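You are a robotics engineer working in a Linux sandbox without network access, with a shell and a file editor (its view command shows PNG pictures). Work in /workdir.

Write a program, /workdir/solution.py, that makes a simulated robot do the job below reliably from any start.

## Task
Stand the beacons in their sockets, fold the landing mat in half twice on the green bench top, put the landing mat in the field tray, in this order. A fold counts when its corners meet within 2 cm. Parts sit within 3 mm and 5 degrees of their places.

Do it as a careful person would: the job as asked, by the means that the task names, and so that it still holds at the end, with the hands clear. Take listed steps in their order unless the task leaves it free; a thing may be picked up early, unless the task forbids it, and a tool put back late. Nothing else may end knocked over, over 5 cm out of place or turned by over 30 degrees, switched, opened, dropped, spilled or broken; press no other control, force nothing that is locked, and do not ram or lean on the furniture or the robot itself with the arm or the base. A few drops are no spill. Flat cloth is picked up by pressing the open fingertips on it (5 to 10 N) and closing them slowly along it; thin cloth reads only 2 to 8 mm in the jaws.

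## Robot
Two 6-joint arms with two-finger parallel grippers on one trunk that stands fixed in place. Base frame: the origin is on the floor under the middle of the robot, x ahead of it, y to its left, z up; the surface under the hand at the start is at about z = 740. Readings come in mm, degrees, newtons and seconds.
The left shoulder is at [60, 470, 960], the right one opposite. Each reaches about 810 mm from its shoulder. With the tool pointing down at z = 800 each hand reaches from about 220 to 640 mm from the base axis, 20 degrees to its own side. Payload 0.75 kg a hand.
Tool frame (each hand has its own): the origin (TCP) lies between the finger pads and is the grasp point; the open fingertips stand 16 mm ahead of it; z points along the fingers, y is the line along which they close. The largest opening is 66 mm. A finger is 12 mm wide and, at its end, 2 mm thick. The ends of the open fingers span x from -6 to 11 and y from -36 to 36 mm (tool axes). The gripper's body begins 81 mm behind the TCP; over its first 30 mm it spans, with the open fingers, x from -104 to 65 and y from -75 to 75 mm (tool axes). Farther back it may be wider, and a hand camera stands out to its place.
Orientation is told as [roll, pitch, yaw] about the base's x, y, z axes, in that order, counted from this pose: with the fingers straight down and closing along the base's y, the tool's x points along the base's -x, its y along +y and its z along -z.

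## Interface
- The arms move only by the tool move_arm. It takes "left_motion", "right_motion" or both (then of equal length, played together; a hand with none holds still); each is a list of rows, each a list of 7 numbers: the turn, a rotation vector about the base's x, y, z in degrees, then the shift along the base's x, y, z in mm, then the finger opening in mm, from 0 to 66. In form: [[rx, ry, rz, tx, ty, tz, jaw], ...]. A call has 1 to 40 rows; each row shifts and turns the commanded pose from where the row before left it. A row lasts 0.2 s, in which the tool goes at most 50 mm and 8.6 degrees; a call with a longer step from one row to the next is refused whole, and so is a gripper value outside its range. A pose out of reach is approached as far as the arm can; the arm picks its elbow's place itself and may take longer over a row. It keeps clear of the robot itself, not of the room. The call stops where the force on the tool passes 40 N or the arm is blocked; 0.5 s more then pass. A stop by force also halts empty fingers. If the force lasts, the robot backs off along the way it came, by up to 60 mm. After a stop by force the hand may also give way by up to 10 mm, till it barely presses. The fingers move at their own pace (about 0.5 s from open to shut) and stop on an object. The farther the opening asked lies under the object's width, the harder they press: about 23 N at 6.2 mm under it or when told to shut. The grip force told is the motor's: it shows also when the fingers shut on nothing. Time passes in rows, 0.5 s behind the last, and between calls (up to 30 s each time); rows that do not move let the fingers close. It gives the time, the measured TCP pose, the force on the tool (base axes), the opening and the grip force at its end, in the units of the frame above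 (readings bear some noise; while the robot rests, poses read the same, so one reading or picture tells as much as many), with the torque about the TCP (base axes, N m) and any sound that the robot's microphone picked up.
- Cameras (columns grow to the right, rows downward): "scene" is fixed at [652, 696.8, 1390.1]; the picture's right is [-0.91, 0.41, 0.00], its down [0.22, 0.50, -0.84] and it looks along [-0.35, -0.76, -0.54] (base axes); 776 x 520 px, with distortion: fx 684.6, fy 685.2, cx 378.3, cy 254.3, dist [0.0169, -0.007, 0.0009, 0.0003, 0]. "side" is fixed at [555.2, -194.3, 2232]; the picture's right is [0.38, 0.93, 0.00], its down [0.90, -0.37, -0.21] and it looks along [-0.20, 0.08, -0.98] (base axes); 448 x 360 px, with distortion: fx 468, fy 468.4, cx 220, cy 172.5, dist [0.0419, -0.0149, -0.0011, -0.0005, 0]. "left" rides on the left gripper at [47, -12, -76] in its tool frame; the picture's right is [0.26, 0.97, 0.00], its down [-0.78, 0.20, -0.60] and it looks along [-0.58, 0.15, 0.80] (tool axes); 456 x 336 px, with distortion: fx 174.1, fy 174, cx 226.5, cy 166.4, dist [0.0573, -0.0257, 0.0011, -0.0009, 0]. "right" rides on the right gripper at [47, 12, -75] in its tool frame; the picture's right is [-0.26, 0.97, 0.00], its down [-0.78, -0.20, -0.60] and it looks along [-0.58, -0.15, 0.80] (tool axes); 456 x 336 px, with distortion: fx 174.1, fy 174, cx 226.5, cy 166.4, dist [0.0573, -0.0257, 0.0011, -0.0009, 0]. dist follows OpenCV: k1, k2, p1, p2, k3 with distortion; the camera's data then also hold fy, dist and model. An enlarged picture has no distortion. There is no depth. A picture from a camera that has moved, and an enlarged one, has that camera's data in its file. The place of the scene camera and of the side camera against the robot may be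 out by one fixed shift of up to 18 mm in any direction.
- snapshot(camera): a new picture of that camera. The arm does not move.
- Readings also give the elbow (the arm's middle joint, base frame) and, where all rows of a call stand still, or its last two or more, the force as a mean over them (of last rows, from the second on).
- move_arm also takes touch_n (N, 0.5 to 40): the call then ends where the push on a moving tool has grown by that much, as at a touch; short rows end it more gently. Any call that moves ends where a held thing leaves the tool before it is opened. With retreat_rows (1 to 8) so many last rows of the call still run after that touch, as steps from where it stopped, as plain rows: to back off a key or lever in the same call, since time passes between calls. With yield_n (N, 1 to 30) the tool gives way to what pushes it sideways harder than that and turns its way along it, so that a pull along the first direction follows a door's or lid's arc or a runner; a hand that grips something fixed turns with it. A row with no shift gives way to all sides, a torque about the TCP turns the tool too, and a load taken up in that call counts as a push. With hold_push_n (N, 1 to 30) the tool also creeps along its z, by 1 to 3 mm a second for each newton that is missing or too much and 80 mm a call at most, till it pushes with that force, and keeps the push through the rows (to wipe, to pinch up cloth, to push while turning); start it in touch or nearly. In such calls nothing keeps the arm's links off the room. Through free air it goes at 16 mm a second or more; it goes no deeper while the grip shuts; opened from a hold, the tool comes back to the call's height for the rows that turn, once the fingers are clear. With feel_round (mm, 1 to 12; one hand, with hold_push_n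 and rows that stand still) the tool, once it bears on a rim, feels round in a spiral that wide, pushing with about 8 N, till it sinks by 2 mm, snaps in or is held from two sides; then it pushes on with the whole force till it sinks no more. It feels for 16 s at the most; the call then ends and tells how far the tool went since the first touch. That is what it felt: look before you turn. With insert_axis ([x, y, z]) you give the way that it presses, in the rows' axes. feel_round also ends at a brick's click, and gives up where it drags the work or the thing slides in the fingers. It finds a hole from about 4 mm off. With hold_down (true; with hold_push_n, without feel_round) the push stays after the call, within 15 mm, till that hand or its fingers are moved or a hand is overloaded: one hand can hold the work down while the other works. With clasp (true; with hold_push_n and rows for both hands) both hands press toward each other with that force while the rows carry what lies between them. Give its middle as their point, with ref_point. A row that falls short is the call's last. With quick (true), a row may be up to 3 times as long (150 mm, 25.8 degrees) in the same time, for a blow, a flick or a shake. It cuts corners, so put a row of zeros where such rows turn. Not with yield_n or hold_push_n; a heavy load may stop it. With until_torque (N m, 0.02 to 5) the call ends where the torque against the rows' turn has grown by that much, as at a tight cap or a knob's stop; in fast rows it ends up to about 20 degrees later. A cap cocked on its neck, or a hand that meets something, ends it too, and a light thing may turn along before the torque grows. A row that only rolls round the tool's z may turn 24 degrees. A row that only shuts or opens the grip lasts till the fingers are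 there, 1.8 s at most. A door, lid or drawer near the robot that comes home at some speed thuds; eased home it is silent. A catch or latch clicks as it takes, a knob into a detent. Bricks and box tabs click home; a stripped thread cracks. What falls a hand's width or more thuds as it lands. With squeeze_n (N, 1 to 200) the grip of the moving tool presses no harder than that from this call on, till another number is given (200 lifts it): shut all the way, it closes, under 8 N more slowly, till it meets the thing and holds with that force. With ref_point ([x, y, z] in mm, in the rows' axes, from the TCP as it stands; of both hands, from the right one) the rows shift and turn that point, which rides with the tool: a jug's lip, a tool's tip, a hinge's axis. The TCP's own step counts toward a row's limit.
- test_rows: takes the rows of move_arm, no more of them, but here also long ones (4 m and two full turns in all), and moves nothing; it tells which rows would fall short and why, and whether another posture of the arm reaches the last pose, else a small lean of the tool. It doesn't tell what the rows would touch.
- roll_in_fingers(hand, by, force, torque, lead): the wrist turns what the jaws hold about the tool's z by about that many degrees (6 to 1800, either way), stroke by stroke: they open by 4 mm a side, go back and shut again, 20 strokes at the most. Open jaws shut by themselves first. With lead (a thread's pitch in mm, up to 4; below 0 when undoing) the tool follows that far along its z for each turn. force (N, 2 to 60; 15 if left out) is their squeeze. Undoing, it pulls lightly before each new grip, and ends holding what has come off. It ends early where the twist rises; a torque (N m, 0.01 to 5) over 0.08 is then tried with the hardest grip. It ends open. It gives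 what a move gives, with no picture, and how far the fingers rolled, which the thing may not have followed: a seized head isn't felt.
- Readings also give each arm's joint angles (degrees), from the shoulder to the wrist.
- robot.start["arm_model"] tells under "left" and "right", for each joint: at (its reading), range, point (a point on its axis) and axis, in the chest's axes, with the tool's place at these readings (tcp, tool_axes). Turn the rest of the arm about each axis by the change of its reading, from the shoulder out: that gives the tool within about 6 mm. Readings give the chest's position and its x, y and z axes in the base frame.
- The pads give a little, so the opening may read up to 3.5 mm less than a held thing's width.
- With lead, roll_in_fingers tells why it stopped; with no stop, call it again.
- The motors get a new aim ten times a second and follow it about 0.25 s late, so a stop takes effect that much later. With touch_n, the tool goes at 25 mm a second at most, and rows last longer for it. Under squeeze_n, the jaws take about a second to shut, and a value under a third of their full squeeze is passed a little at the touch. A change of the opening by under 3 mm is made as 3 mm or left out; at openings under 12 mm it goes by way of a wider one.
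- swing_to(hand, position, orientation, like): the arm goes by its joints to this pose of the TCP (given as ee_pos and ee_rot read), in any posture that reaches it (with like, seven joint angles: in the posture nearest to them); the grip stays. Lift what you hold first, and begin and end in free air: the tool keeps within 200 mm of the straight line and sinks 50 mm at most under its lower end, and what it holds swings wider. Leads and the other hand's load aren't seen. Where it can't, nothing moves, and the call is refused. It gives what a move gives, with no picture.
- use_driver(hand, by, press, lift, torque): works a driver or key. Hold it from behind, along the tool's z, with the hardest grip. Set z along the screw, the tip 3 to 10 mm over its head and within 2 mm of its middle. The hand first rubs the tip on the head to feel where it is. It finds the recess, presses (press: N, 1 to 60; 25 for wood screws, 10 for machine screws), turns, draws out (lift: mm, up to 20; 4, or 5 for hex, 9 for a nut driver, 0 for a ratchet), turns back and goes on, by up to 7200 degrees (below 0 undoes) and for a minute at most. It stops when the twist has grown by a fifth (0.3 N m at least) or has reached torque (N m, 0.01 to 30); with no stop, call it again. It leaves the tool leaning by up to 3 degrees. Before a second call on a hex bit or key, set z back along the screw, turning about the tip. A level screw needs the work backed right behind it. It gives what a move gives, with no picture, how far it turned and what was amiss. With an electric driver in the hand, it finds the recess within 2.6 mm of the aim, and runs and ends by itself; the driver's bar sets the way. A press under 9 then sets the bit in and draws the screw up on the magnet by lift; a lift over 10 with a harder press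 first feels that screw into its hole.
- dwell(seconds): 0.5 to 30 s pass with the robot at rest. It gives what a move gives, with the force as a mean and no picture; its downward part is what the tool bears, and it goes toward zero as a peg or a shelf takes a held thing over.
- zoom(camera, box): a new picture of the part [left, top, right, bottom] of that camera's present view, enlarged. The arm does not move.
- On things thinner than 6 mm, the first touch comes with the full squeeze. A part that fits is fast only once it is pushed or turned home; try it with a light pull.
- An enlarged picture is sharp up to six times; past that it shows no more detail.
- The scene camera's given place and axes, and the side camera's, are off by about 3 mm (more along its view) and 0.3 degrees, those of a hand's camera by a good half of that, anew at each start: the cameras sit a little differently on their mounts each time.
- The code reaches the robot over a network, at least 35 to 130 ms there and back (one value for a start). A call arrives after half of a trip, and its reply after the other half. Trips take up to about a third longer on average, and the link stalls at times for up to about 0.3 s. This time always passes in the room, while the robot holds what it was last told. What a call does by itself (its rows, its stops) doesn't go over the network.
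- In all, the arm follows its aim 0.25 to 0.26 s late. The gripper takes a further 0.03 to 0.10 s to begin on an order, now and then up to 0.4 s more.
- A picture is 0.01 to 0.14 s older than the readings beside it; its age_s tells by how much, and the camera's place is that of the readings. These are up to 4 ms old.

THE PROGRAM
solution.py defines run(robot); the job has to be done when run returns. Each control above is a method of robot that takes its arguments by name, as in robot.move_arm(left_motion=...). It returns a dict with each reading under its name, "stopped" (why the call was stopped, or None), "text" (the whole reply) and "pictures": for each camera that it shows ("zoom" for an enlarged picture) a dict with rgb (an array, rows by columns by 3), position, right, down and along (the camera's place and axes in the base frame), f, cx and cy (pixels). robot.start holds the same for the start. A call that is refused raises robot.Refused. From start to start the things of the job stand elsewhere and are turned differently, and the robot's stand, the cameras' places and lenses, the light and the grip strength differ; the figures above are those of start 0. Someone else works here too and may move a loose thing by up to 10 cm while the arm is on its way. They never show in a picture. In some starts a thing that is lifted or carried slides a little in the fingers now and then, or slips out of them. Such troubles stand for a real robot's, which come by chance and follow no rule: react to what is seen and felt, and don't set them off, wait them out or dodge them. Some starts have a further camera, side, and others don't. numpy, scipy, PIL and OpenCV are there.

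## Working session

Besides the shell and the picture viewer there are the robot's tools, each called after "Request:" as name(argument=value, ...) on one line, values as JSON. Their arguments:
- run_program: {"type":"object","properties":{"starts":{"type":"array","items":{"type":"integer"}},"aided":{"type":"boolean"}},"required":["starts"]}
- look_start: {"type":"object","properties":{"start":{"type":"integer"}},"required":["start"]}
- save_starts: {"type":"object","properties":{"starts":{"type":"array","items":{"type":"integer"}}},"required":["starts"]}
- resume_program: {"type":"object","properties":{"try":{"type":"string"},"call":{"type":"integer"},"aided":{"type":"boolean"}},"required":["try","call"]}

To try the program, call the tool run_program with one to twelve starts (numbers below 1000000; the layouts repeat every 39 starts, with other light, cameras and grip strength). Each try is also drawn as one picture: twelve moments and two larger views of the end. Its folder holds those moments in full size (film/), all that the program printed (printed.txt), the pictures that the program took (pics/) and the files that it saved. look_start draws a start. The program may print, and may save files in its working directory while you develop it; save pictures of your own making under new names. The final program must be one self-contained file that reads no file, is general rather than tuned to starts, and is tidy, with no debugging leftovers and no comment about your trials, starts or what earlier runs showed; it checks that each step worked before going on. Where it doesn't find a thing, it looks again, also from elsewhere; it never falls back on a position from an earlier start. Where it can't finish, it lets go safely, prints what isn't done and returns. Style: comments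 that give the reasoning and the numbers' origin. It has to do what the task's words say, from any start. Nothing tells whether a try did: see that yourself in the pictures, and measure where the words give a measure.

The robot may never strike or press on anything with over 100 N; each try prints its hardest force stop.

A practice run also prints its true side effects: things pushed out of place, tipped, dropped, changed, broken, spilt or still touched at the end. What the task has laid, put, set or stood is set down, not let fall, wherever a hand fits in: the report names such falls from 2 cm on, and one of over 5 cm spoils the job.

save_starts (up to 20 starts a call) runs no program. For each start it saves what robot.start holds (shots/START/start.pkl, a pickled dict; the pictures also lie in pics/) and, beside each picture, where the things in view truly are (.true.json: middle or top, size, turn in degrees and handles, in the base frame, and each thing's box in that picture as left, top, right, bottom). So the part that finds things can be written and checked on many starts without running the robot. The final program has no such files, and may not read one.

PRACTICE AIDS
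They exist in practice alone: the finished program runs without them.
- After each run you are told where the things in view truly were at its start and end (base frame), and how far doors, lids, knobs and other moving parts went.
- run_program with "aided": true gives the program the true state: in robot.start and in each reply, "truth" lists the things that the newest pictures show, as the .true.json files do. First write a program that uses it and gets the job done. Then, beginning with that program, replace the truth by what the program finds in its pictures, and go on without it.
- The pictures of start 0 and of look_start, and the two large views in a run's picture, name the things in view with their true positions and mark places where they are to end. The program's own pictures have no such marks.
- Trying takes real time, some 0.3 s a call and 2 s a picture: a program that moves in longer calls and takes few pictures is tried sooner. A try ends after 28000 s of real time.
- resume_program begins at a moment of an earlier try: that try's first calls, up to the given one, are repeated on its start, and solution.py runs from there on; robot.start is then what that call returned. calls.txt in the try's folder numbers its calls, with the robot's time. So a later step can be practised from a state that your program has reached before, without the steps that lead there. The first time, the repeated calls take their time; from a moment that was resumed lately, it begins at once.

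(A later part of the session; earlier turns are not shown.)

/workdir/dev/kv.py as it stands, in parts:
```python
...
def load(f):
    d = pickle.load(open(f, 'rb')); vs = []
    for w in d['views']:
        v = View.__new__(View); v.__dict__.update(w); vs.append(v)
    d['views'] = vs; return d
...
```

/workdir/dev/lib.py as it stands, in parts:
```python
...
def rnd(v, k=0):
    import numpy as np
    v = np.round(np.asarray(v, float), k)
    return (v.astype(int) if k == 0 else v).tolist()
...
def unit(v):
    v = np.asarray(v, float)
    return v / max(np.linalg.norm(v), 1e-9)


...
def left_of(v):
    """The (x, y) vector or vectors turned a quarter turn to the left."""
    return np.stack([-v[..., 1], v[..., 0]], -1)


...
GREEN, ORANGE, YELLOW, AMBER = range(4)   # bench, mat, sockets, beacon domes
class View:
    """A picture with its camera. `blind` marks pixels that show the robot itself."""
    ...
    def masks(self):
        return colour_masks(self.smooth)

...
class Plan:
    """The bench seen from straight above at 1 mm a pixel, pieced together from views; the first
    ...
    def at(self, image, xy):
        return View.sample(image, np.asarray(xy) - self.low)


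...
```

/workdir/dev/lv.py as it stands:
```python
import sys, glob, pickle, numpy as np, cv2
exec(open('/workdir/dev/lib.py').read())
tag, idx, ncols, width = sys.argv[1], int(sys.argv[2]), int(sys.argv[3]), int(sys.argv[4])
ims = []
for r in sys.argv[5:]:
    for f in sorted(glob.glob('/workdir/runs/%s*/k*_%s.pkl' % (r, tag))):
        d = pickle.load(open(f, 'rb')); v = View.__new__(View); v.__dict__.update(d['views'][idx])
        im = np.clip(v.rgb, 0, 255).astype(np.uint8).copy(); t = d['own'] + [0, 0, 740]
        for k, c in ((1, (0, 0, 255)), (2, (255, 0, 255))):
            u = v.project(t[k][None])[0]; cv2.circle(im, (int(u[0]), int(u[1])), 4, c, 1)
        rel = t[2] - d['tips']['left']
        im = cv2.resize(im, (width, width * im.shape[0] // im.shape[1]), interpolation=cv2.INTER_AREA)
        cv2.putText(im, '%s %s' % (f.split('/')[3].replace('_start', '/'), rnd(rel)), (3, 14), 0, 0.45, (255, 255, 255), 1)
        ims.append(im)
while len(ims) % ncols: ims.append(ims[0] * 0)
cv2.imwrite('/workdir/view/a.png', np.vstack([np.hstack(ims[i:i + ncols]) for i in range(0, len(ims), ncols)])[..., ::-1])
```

View /workdir/view/a.png

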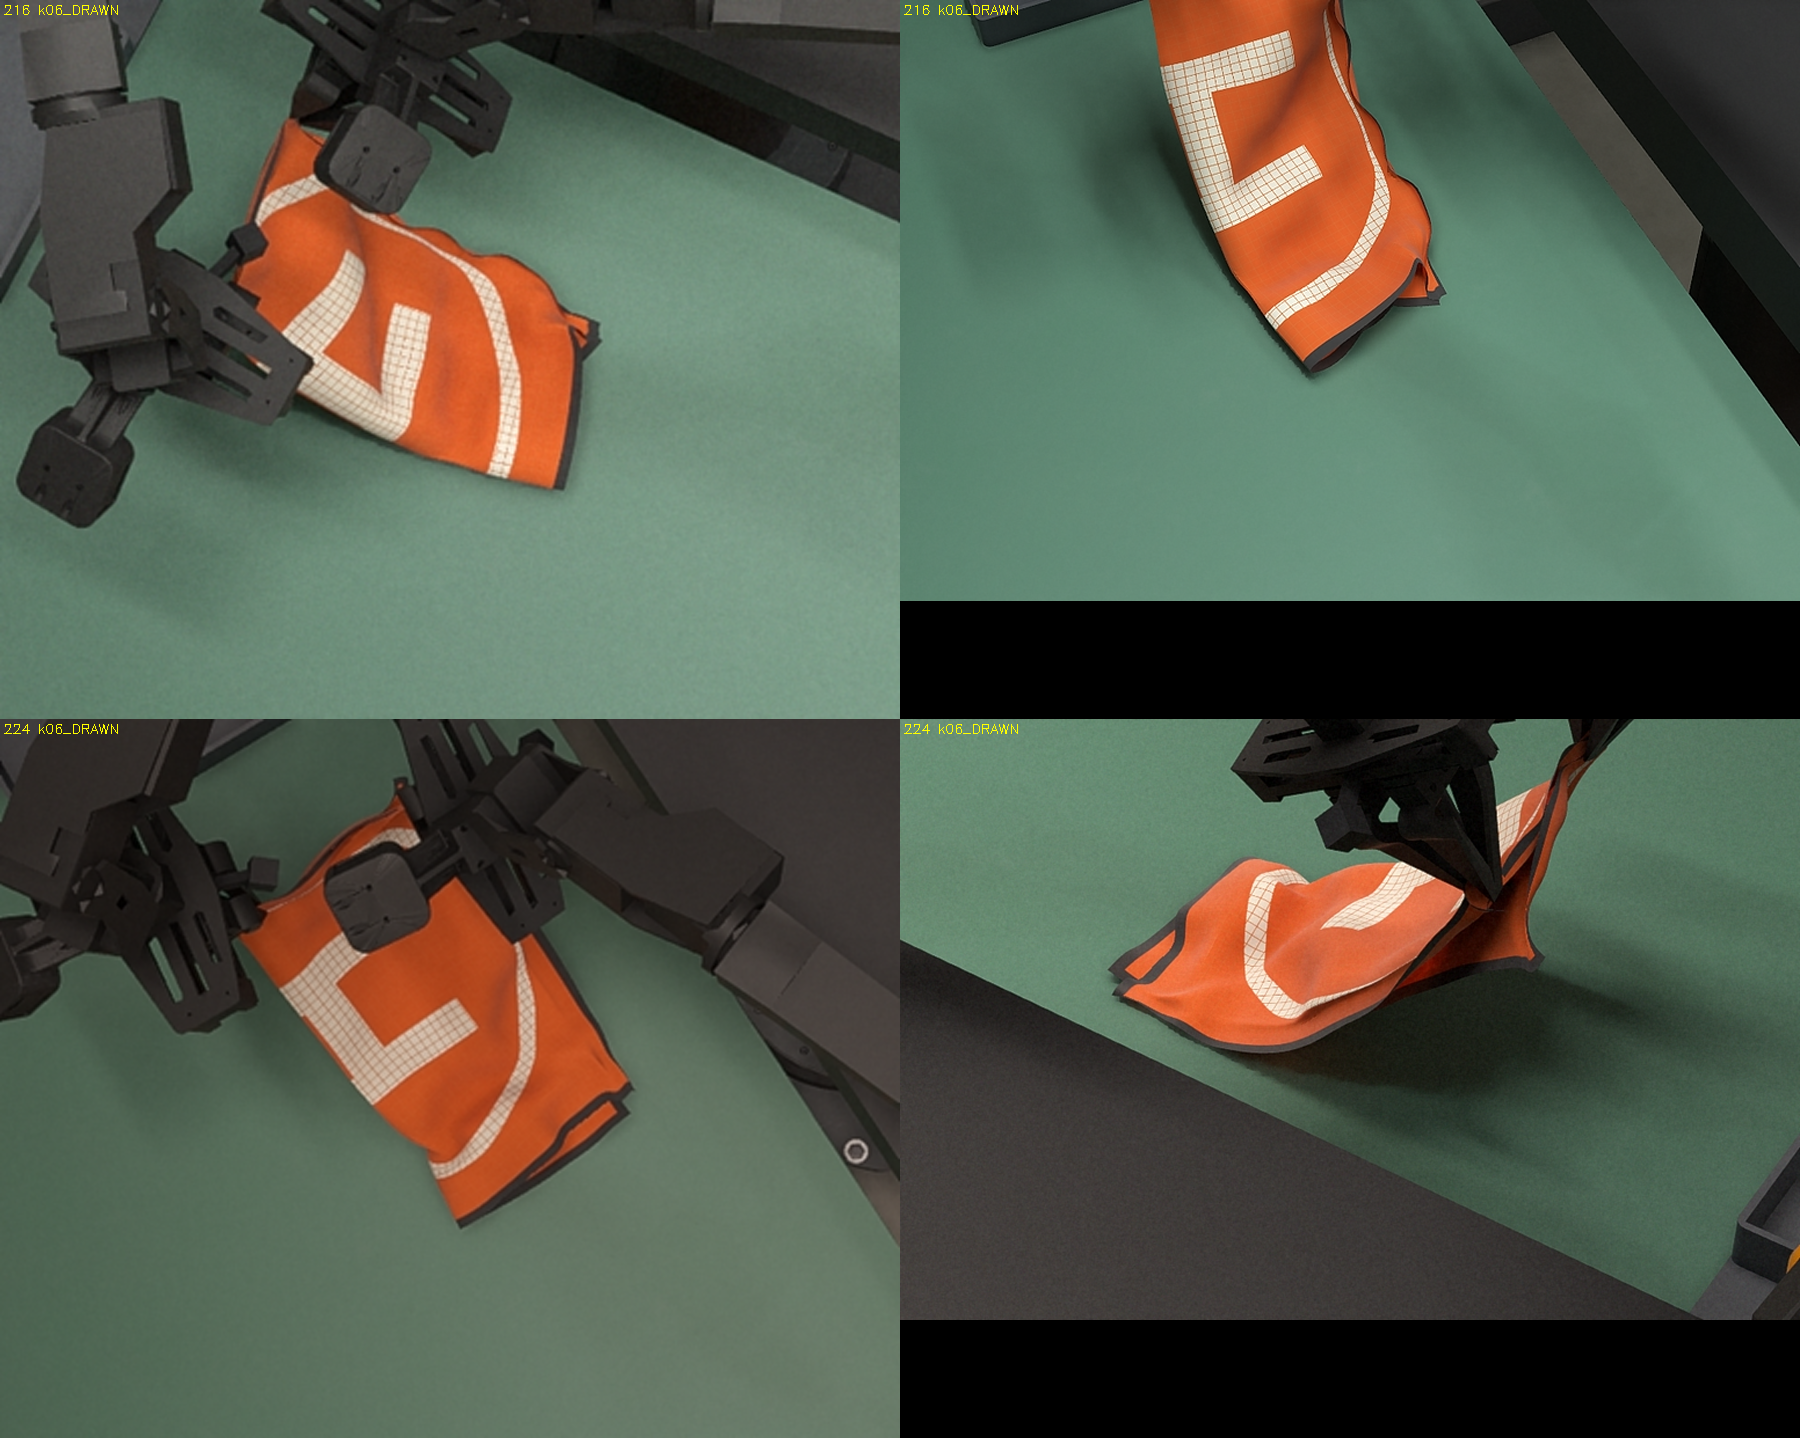

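```bash
cd /workdir; cat > dev/t4.py <<'EOF'
import sys, glob, re, ast, numpy as np
N = np.linalg.norm
def arr(l): return np.array(ast.literal_eval(re.search(r'\[\[.*?\]\]', l).group(0)), float)
def sp(t): return max(N(a - b) for a in t for b in t)
for r in sys.argv[1:]:
    for d in sorted(glob.glob('/workdir/runs/%s_start*' % r)):
        L = open(d + '/log.txt').read().splitlines(); out = []
        for t in ('F2=', 'L1=', 'S0=', 'S1=', 'S2=', 'IN=', 'L2='):
            l = [x for x in L if x.startswith(t)]
            out.append('%s %2d/%2d' % (t, sp(arr(l[-1])[:, :2]), sp(arr(l[-1]))) if l else ' ' * 9)
        if out[1].strip() or out[5].strip(): print(d.split('/')[-1].replace('_start', '/').ljust(8), '  '.join(out), [re.search(r'LINE \d+ \d+', x).group(0)[5:] for x in L if x.startswith('LINE ')])
EOF
python3 dev/t4.py 042 043 044 045 050; grep -h -A3 "^LINE" runs/050_start{199,205,216,224,197,203}/log.txt | grep "^LINE"; for s in 199 205 216 224 197 203; do grep -E "^(LINE|  L (down|shut|up))" runs/050_start$s/log.txt; echo; done
```

```text
042/1    F2= 36/36             S0= 32/32  S1= 15/16  S2= 30/30  IN= 27/27            []
042/11   F2= 24/27             S0= 24/25  S1= 24/24  S2= 31/32  IN= 30/31            []
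042/14   F2= 21/21             S0= 20/21  S1= 22/22  S2= 32/33  IN= 29/30            []
042/16   F2= 27/29             S0= 31/34  S1= 30/36  S2= 34/39  IN= 29/35            []
042/17   F2= 181/184             S0= 170/175  S1= 158/172  S2= 164/168  IN= 166/169            []
042/19   F2= 132/133             S0= 123/125  S1= 118/127  S2= 132/134  IN= 130/131            []
042/20   F2= 100/102             S0= 95/98  S1= 103/107  S2= 101/103  IN= 103/103            []
042/24   F2= 101/102             S0= 97/100  S1= 93/104  S2= 106/107  IN= 104/104            []
042/3    F2= 16/23             S0= 14/23  S1= 27/32  S2= 26/29  IN= 22/26            []
042/33   F2= 27/27             S0= 27/28  S1= 27/28  S2= 25/26  IN= 28/29            []
042/6    F2= 43/43             S0= 45/45  S1= 26/30  S2= 30/33  IN= 30/33            []
042/7    F2= 29/32             S0= 32/32  S1= 42/42  S2= 39/39  IN= 37/37            []
043/1    F2= 16/22  L1= 15/23  S0= 19/25  S1= 23/23  S2= 21/26  IN= 22/25  L2= 23/28 ['10 14', '20 6']
043/14   F2= 40/40  L1= 25/25  S0= 25/26  S1= 31/31  S2= 30/31  IN= 26/27  L2= 32/32 ['10 14', '20 6']
043/16   F2= 25/26  L1= 16/19  S0= 22/25  S1= 21/21  S2= 21/22  IN= 22/22  L2= 17/18 ['10 6', '20 14']
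043/17   F2= 79/83  L1= 82/86  S0= 86/87  S1= 67/94  S2= 48/49  IN= 44/46  L2= 21/38 ['17 6', '13 6']
043/19   F2= 27/29  L1= 18/19  S0= 19/20  S1= 25/25  S2= 26/26  IN= 22/22  L2= 21/21 ['17 14', '13 14']
043/24   F2= 36/38  L1= 35/38  S0= 28/31  S1= 25/27  S2= 30/32  IN= 30/31  L2= 26/29 ['10 14', '20 6']
043/3    F2= 28/29  L1= 28/28  S0= 31/31  S1= 26/27  S2= 24/24  IN= 21/22  L2= 15/21 ['10 6', '20 14']
043/33   F2= 73/73  L1= 32/35  S0= 43/44  S1= 37/37  S2= 44/46  IN= 38/41  L2= 36/39 ['17 6', '13 6']
043/6    F2= 72/72  L1= 44/45  S0= 46/47  S1= 54/55  S2= 53/54  IN= 50/51  L2= 31/33 ['17 14', '13 14']
044/1    F2= 28/30  L1= 17/21  S0= 23/30  S1= 33/37  S2= 46/47  IN= 45/45  L2= 21/27 ['17 3', '17 3', '20 3']
044/16   F2= 57/57  L1= 43/43  S0= 36/36  S1= 36/37  S2= 41/42  IN= 38/38  L2= 36/36 ['17 3', '17 3', '20 3']
044/17   F2= 19/25  L1= 32/41  S0= 40/43  S1= 40/44  S2= 41/43  IN= 42/43  L2= 38/40 ['17 12', '17 3', '20 12']
044/19   F2= 33/41  L1= 15/22  S0= 29/29  S1= 28/28  S2= 28/28  IN= 28/28  L2= 23/24 ['17 12', '17 3', '20 12']
044/20   F2= 25/25  L1= 16/23  S0= 20/26  S1= 38/40  S2= 52/55  IN= 50/52  L2= 23/29 ['17 12', '17 3', '20 12']
044/6    F2= 22/23  L1= 16/20  S0= 19/22  S1= 29/30  S2= 27/29  IN= 25/27            ['17 12', '20 12']
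044/7    F2= 44/44  L1= 38/42  S0= 39/41  S1= 42/44  S2= 41/44  IN= 41/43  L2= 36/37 ['17 3', '17 3', '20 3']
045/197  F2= 65/72  L1= 65/73  S0= 73/76  S1= 53/71  S2= 66/72  IN= 71/73  L2= 72/73 ['15 14', '19 14']
045/203  F2= 27/32  L1= 21/27  S0= 21/25  S1= 21/27  S2= 23/27  IN= 26/29  L2= 25/30 ['15 14', '19 14']
045/205  F2= 29/34  L1= 39/43  S0= 31/37  S1= 32/34  S2= 33/34  IN= 36/38  L2= 31/33 ['15 14', '19 14']
045/213  F2= 36/36  L1= 36/36  S0= 41/41  S1= 42/42  S2= 38/38  IN= 38/38  L2= 36/36 ['15 14', '19 14']
045/216  F2= 26/35  L1= 27/36  S0= 36/41  S1= 37/41  S2= 49/54  IN= 46/48  L2= 44/46 ['15 14', '19 14']
045/218  F2= 29/29  L1= 45/47  S0= 42/44  S1= 50/50  S2= 43/43  IN= 40/41  L2= 39/42 ['15 14', '19 14']
050/197  F2= 23/24  L1= 24/25  S0= 24/24  S1= 61/62  S2= 46/46  IN= 46/46  L2= 35/36 ['17 14', '25 16']
050/199  F2=  9/19  L1=  8/25  S0=  9/27  S1= 21/34  S2= 17/30  IN= 15/31  L2= 17/27 ['17 14', '25 16']
050/203  F2= 47/48  L1= 50/51  S0= 51/51  S1= 47/53  S2= 56/56  IN= 56/56  L2= 40/41 ['17 14', '25 16']
050/205  F2= 13/19  L1= 22/29  S0= 20/29  S1= 18/28  S2= 16/24  IN= 16/25  L2= 22/29 ['17 14', '25 16']
050/213  F2= 72/72  L1= 74/74  S0= 73/73  S1= 80/80  S2= 163/166  IN= 173/176  L2= 160/162 ['17 14', '25 16']
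050/216  F2= 25/33  L1= 19/31  S0= 17/31  S1= 28/31  S2= 30/33  IN= 27/31  L2= 24/29 ['17 14', '25 16']
050/224  F2= 28/31  L1= 32/33  S0= 34/34  S1= 23/32  S2= 32/32  IN= 32/32  L2= 32/32 ['17 14', '25 16']
LINE 17 14 jaws 65 lean 0 uv [[1, 11, 11], [-7, 6, 19], [-8, 5, 10], [-5, 12, 1]]
LINE 25 16 jaws 65 lean 0 uv [[9, -4, 9], [4, -12, 33], [-5, -4, 24], [-5, -5, 5]]
LINE 17 14 jaws 65 lean 0 uv [[8, -11, 0], [12, -6, 15], [10, -3, 4], [4, -16, 0]]
LINE 25 16 jaws 65 lean 0 uv [[11, -11, 4], [11, -3, 25], [12, 1, 6], [-3, -5, 4]]
LINE 17 14 jaws 65 lean 0 uv [[15, 29, 6], [1, 8, 26], [6, 17, 16], [8, 13, 0]]
LINE 25 16 jaws 65 lean 0 uv [[13, -7, 14], [9, -1, 29], [19, 5, 20], [3, -17, 4]]
LINE 17 14 jaws 65 lean 0 uv [[17, 5, 1], [-9, -6, 12], [-2, -4, 20], [16, -5, 0]]
LINE 25 16 jaws 65 lean 0 uv [[23, -2, 8], [-9, -4, 11], [6, -5, 18], [21, -10, 5]]
LINE 17 14 jaws 65 lean 0 uv [[-3, 9, 12], [-14, -1, 15], [-24, -2, 5], [-1, -8, 0]]
LINE 25 16 jaws 65 lean 0 uv [[-7, 20, 14], [-7, -26, 14], [-3, -17, 14], [-13, 7, 4]]
LINE 17 14 jaws 65 lean 0 uv [[16, 11, 1], [-31, 13, 8], [8, 22, 11], [13, 27, 2]]
LINE 25 16 jaws 65 lean 0 uv [[4, -8, 12], [23, -29, 13], [4, 24, 16], [7, 3, 7]]
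LINE 17 14 jaws 65 lean 0 uv [[1, 11, 11], [-7, 6, 19], [-8, 5, 10], [-5, 12, 1]]
  L down [[1, 11, 11], [-7, 5, 20], [-6, 2, 9], [-5, 12, 1]] tips [1, -2]
  L shut [[-3, 1, 10], [-2, 10, 27], [-12, 9, 21], [-9, 7, 0]]
  L up [[1, 8, 11], [-3, 13, 27], [-9, 12, 18], [-8, 8, 1]]
LINE 25 16 jaws 65 lean 0 uv [[9, -4, 9], [4, -12, 33], [-5, -4, 24], [-5, -5, 5]]
  L down [[8, -5, 9], [5, -16, 33], [-5, -6, 23], [-5, -6, 5]] tips [-2, -1]
  L shut [[11, 7, 10], [2, 12, 29], [-5, 5, 24], [-6, -4, 5]]
  L up [[10, 5, 8], [1, 10, 29], [-4, 4, 22], [-6, -4, 5]]

LINE 17 14 jaws 65 lean 0 uv [[8, -11, 0], [12, -6, 15], [10, -3, 4], [4, -16, 0]]
  L down [[8, -12, 0], [11, -5, 15], [10, -3, 4], [4, -16, 0]] tips [0, 0]
  L shut [[9, -5, 0], [14, 8, 11], [11, 7, 4], [-2, -2, 0]]
  L up [[10, 0, 0], [12, 15, 20], [10, 18, 1], [-4, 1, 0]]
LINE 25 16 jaws 65 lean 0 uv [[11, -11, 4], [11, -3, 25], [12, 1, 6], [-3, -5, 4]]
  L down [[10, -14, 4], [11, -3, 24], [12, -3, 6], [-4, -5, 4]] tips [-1, -1]
  L shut [[13, -6, 4], [8, 6, 28], [14, 4, 12], [-5, -2, 4]]
  L up [[12, -6, 4], [15, 4, 26], [14, 7, 7], [-4, -3, 4]]

LINE 17 14 jaws 65 lean 0 uv [[15, 29, 6], [1, 8, 26], [6, 17, 16], [8, 13, 0]]
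  L down [[18, 21, 0], [0, 6, 26], [8, 13, 18], [8, 10, 0]] tips [2, -6]
  L shut [[18, -5, 0], [3, -1, 26], [13, -1, 20], [7, -12, 0]]
  L up [[18, 9, 6], [-2, 9, 28], [13, 9, 17], [7, -6, 1]]
LINE 25 16 jaws 65 lean 0 uv [[13, -7, 14], [9, -1, 29], [19, 5, 20], [3, -17, 4]]
  L down [[12, -8, 14], [9, -1, 29], [19, 4, 20], [3, -17, 4]] tips [-1, 0]
  L shut [[13, -4, 11], [6, 8, 25], [17, 7, 18], [3, -5, 6]]
  L up [[12, -6, 11], [6, 8, 30], [19, 11, 17], [4, -8, 5]]

LINE 17 14 jaws 65 lean 0 uv [[17, 5, 1], [-9, -6, 12], [-2, -4, 20], [16, -5, 0]]
  L down [[17, 5, 1], [-9, -4, 13], [-3, -4, 21], [16, -5, 0]] tips [2, -5]
  L shut [[8, -5, 6], [-20, 5, 10], [-2, -3, 18], [11, -2, 0]]
  L up [[16, 7, 2], [-17, 8, 8], [-1, 0, 15], [11, -2, 0]]
LINE 25 16 jaws 65 lean 0 uv [[23, -2, 8], [-9, -4, 11], [6, -5, 18], [21, -10, 5]]
  L down [[23, -6, 8], [-10, -8, 10], [5, -8, 18], [20, -15, 4]] tips [-1, -3]
  L shut [[17, 1, 17], [-13, 8, 16], [7, 5, 27], [17, 11, 7]]
  L up [[23, 9, 11], [-10, 11, 13], [11, 5, 19], [20, 6, 4]]

LINE 17 14 jaws 65 lean 0 uv [[-3, 9, 12], [-14, -1, 15], [-24, -2, 5], [-1, -8, 0]]
  L down [[-3, 10, 12], [-13, 0, 15], [-24, -2, 5], [-1, -8, 0]] tips [1, -1]
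  L shut [[-7, 8, 11], [-26, 7, 10], [-28, 7, 4], [-5, -2, 0]]
  L up [[-3, 18, 12], [-18, 9, 14], [-25, 8, 6], [-5, -2, 0]]
LINE 25 16 jaws 65 lean 0 uv [[-7, 20, 14], [-7, -26, 14], [-3, -17, 14], [-13, 7, 4]]
  L down [[-8, 19, 14], [-8, -28, 14], [-3, -20, 14], [-13, 6, 4]] tips [-4, -3]
  L shut [[-8, 19, 13], [-2, -6, 12], [-4, -7, 25], [-16, 10, 4]]
  L up [[-8, 20, 14], [-1, -10, 15], [-2, -15, 23], [-15, 9, 4]]

LINE 17 14 jaws 65 lean 0 uv [[16, 11, 1], [-31, 13, 8], [8, 22, 11], [13, 27, 2]]
  L down [[23, 1, 2], [-24, 6, 7], [15, 12, 8], [20, 15, 0]] tips [5, -8]
  L shut [[21, -12, 14], [-22, 6, 25], [12, 0, 15], [15, -5, 1]]
  L up [[21, -7, 9], [-24, 17, 19], [15, 17, 12], [16, 4, 2]]
LINE 25 16 jaws 65 lean 0 uv [[4, -8, 12], [23, -29, 13], [4, 24, 16], [7, 3, 7]]
  L down [[3, -11, 13], [18, -34, 4], [3, 23, 16], [6, 2, 8]] tips [-1, -2]
  L shut [[2, 0, 15], [20, -5, 4], [4, 8, 10], [4, 6, 7]]
  L up [[5, -3, 16], [23, -13, 4], [9, 24, 13], [7, 4, 9]]
```

```bash
cd /workdir; python3 dev/lv.py LIFT 0 4 456 050; for r in 036 037 038 039 040 041 042 043 044 045 050; do grep -H "passed its limit" runs/${r}_start*/log.txt | grep -v TEXT | sed -E 's/runs\/(.*)\/log.txt: *([0-9]+) t=([0-9]+).*\((left|right) hand\).*/\1 \2 \3 \4/' ; done | tr '\n' ';'; grep -E "^(BEFORE2|AIM2)" runs/050_start195/log.txt runs/050_start224/log.txt | cut -c1-200
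```

```text
037_start16 299 287 left;037_start24 151 143 right;038_start19 203 215 left;038_start24 36 33 right;038_start24 52 50 right;038_start24 68 65 right;038_start33 235 249 left;039_start3 159 159 right;039_start33 166 188 right;039_start7 135 135 right;040_start11 164 145 right;040_start14 139 129 right;040_start19 203 210 left;040_start24 204 204 left;040_start7 196 201 left;040_start7 197 202 left;040_start7 198 204 left;040_start7 202 205 left;040_start7 203 207 left;040_start7 204 208 left;041_start3 137 133 right;041_start7 279 304 right;041_start7 281 306 right;041_start7 282 307 right;041_start7 283 309 right;041_start7 284 310 right;042_start20 252 241 left;042_start20 253 242 left;042_start20 291 276 right;042_start20 292 276 right;043_start16 360 356 right;043_start16 381 377 right;043_start19 333 356 right;043_start24 373 420 right;043_start3 338 340 right;043_start3 342 343 right;043_start3 346 346 right;043_start3 350 349 right;043_start3 354 352 right;043_start3 362 358 right;043_start3 366 361 right;043_start3 370 364 right;043_start3 374 367 right;044_start16 311 327 right;044_start16 312 329 right;044_start17 114 117 right;044_start6 223 241 right;044_start6 224 242 right;044_start6 225 243 right;050_start207 320 334 right;050_start207 328 337 left;050_start213 320 332 right;050_start216 272 274 right;050_start216 273 275 right;050_start216 274 277 left;050_start216 276 278 left;050_start216 277 279 left;050_start216 278 281 left;runs/050_start195/log.txt:AIM2 fixed 60 [318, 56] true [[-9, -23], [18, -4]]
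runs/050_start195/log.txt:AIM2 False [318, 56] true [[-12, -33, 9], [18, -13, 0]] held [[-6, -4, -1], [6, -61, -34]]
runs/050_start195/log.txt:AIM2 False [318, 56] true [[-12, -33, 9], [18, -13, 0]] held [[-7, -5, -1], [17, -78, -64]]
runs/050_start195/log.txt:AIM2 True [308, 32] true [[1, -7, 9], [30, 11, 0]] held [[-7, -5, 0], [26, -87, -26]]
runs/050_start195/log.txt:BEFORE2 [[305, 23, 7], [329, 20, 12], [362, -64, 11], [337, 42, 1]] tips [[335, 25, 12], [449, 25, 9]] far 109 open 0.19
runs/050_start224/log.txt:AIM2 fixed 30 [308, 42] true [[-11, -13], [-2, -2]]
runs/050_start224/log.txt:AIM2 True [307, 33] true [[-14, -11, 2], [-2, 2, 6]] held [[-12, -10, -1], [11, -77, -24]]
runs/050_start224/log.txt:AIM2 True [307, 35] true [[-15, -12, 2], [-2, 1, 5]] held [[-11, -9, -2], [24, -90, -47]]
runs/050_start224/log.txt:AIM2 True [307, 36] true [[-10, -9, 3], [-1, 1, 5]] held [[-11, -8, -2], [-15, -23, 0]]
runs/050_start224/log.txt:BEFORE2 [[297, 33, 1], [322, 21, 6], [317, 24, 18], [306, 39, 4]] tips [[332, 30, 7], [449, 14, 11]] far 23 open 0.2
```

View /workdir/view/a.png

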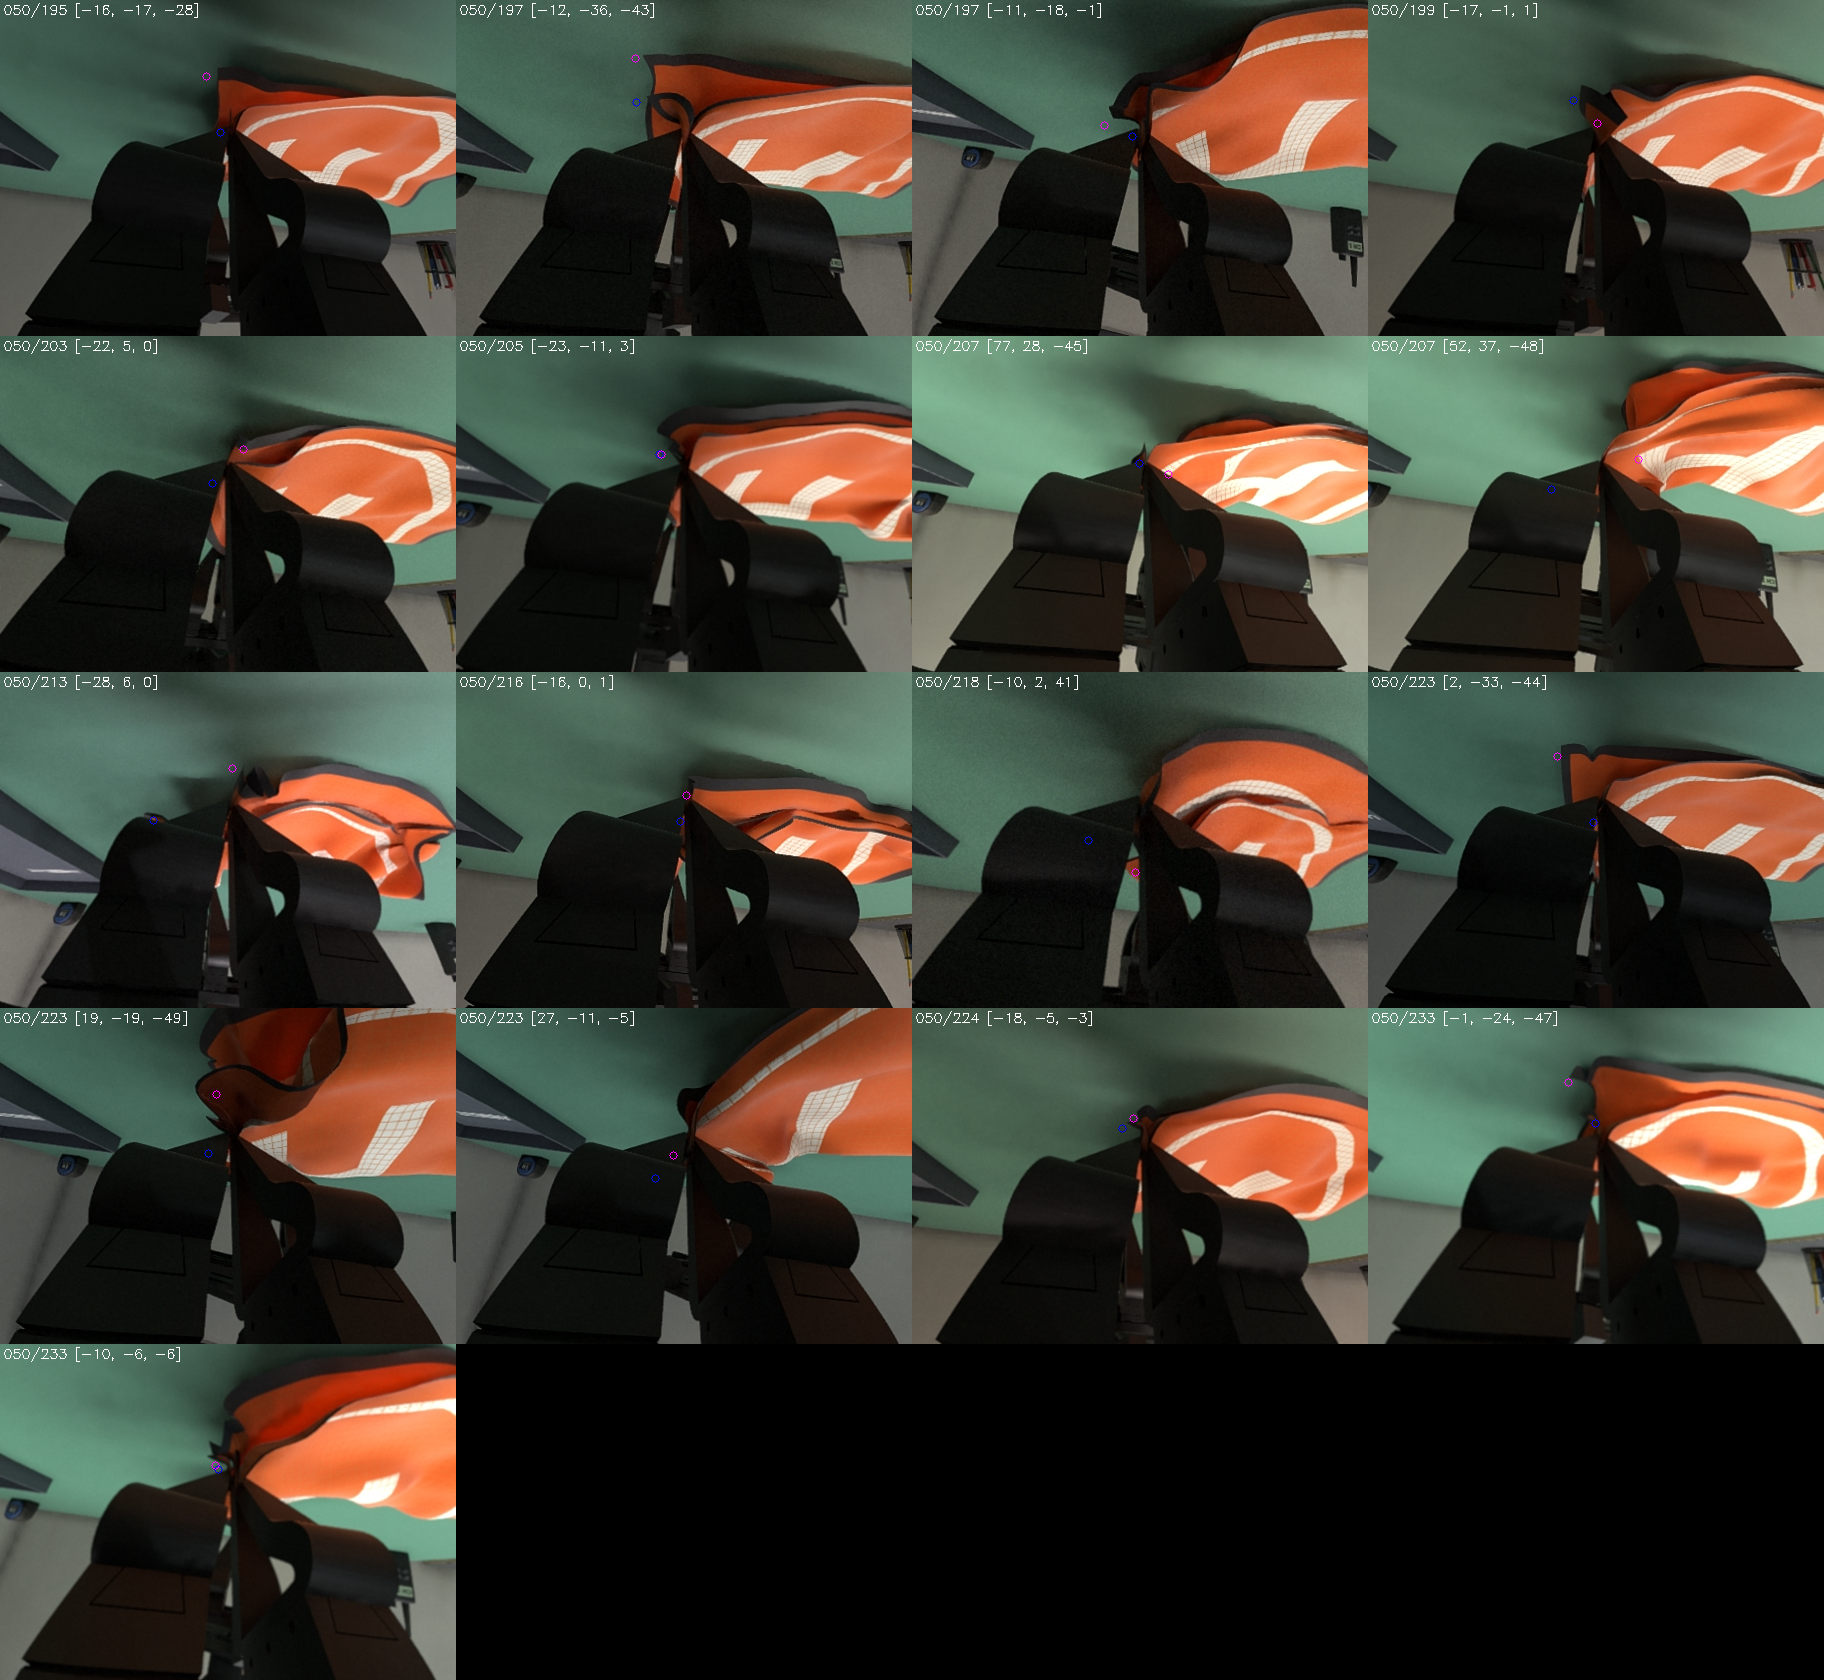

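```bash
cd /workdir; cat > dev/t5.py <<'EOF'
import sys, glob, pickle, numpy as np, cv2
exec(open('/workdir/dev/lib.py').read())
for f in sorted(glob.glob('/workdir/runs/050*/k*_LIFT.pkl')):
    d = pickle.load(open(f, 'rb')); v = View.__new__(View); v.__dict__.update(d['views'][0])
    tips, R = d['tips']['left'], d['R']['left']; inward = unit(R[:2, 1]); along = -left_of(inward)
    plan = Plan([v], tips[:2] - 90, tips[:2] + 90); out = []
    for (a0, a1, b0, b1) in ((-20, 30, -24, 0), (-15, 15, -20, 0), (-15, 15, -14, 4), (-10, 20, -14, 4), (-20, 10, -14, 6), (-10, 10, -10, 10)):
        patch = [tips[:2] + a * along + b * inward for a in range(a0, a1 + 1, 2) for b in range(b0, b1 + 1, 2)]
        out.append(plan.at(plan.masks[ORANGE], patch).mean())
    print(f.split('/')[3][9:], rnd(d['own'][2] + [0, 0, 740] - tips), rnd(out, 2), 'z', rnd(tips[2] - 740))
EOF
python3 dev/t5.py
for r in 040 041 042 043 044 045 050; do for d in runs/${r}_start*; do awk -v d=$d '/^[A-Z][A-Z0-9]/{tag=$1} /TEXT.*passed its limit/{next} /passed its limit/{s=$0; sub(/.*\((left|right) hand\)/,"",s); h=($0 ~ /\(left hand\)/)?"L":"R"; match($0,/limit at [0-9]+/); printf "%s after %s %s %s; ", d, tag, h, substr($0,RSTART+9,RLENGTH-9)}' $d/log.txt | sed 's/runs\///g; s/_start/\//g'; done; echo; done
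```

```text
195 [-16, -17, -28] [0.21, 0.26, 0.41, 0.5, 0.32, 0.58] z 48
197 [-12, -36, -43] [0.58, 0.73, 0.78, 0.73, 0.78, 0.97] z 45
197 [-11, -18, -1] [0.0, 0.0, 0.0, 0.0, 0.0, 0.02] z 46
199 [-17, -1, 1] [0.0, 0.0, 0.0, 0.0, 0.0, 0.05] z 47
203 [-22, 5, 0] [0.0, 0.0, 0.0, 0.0, 0.0, 0.0] z 47
205 [-23, -11, 3] [0.1, 0.08, 0.15, 0.23, 0.07, 0.17] z 48
207 [77, 28, -45] [0.0, 0.0, 0.0, 0.0, 0.0, 0.0] z 49
207 [52, 37, -48] [0.0, 0.0, 0.0, 0.0, 0.0, 0.01] z 51
213 [-28, 6, 0] [0.0, 0.0, 0.0, 0.0, 0.0, 0.0] z 45
216 [-16, 0, 1] [0.0, 0.0, 0.0, 0.0, 0.0, 0.0] z 45
218 [-10, 2, 41] [0.0, 0.0, 0.0, 0.0, 0.0, 0.0] z 46
223 [2, -33, -44] [0.6, 0.6, 0.64, 0.79, 0.49, 0.77] z 44
223 [19, -19, -49] [0.08, 0.11, 0.04, 0.03, 0.08, 0.0] z 49
223 [27, -11, -5] [0.0, 0.0, 0.0, 0.0, 0.0, 0.0] z 50
224 [-18, -5, -3] [0.0, 0.0, 0.0, 0.0, 0.0, 0.0] z 49
233 [-1, -24, -47] [0.17, 0.29, 0.52, 0.46, 0.56, 0.76] z 47
233 [-10, -6, -6] [0.01, 0.03, 0.13, 0.12, 0.18, 0.33] z 47
040/11 after FALLEN R 40; 040/14 after PINCH R 40; 040/19 after GRASPED L 40; 040/24 after GRASPED L 40; 040/7 after GRASPED L 51; 040/7 after GRASPED L 40; 040/7 after GRASPED L 41; 040/7 after ARC90 L 40; 040/7 after ARC90 L 40; 040/7 after ARC90 L 40; 
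041/3 after PINCH R 40; 041/7 after G1= R 56; 041/7 after G1= R 53; 041/7 after G1= R 52; 041/7 after G1= R 63; 041/7 after G1= R 50; 
042/20 after AIM2 L 46; 042/20 after AIM2 L 45; 042/20 after S0= R 79; 042/20 after S0= R 45; 
043/16 after FALLEN R 40; 043/16 after FALLEN R 57; 043/19 after FALLEN R 46; 043/24 after FALLEN R 40; 043/3 after TAKE R 44; 043/3 after TAKE R 41; 043/3 after TAKE R 40; 043/3 after TAKE R 40; 043/3 after TAKE R 40; 043/3 after TAKE R 40; 043/3 after TAKE R 40; 043/3 after TAKE R 40; 043/3 after TAKE R 40; 
044/16 after S0= R 59; 044/16 after S0= R 40; 044/17 after FALLEN R 40; 044/6 after AIM2 R 43; 044/6 after AIM2 R 63; 044/6 after AIM2 R 78; 

050/207 after PINCH R 40; 050/207 after AIM2 L 40; 050/213 after LINE R 45; 050/216 after AIM2 R 45; 050/216 after AIM2 R 40; 050/216 after AIM2 L 115; 050/216 after AIM2 L 54; 050/216 after AIM2 L 54; 050/216 after AIM2 L 51; 
```

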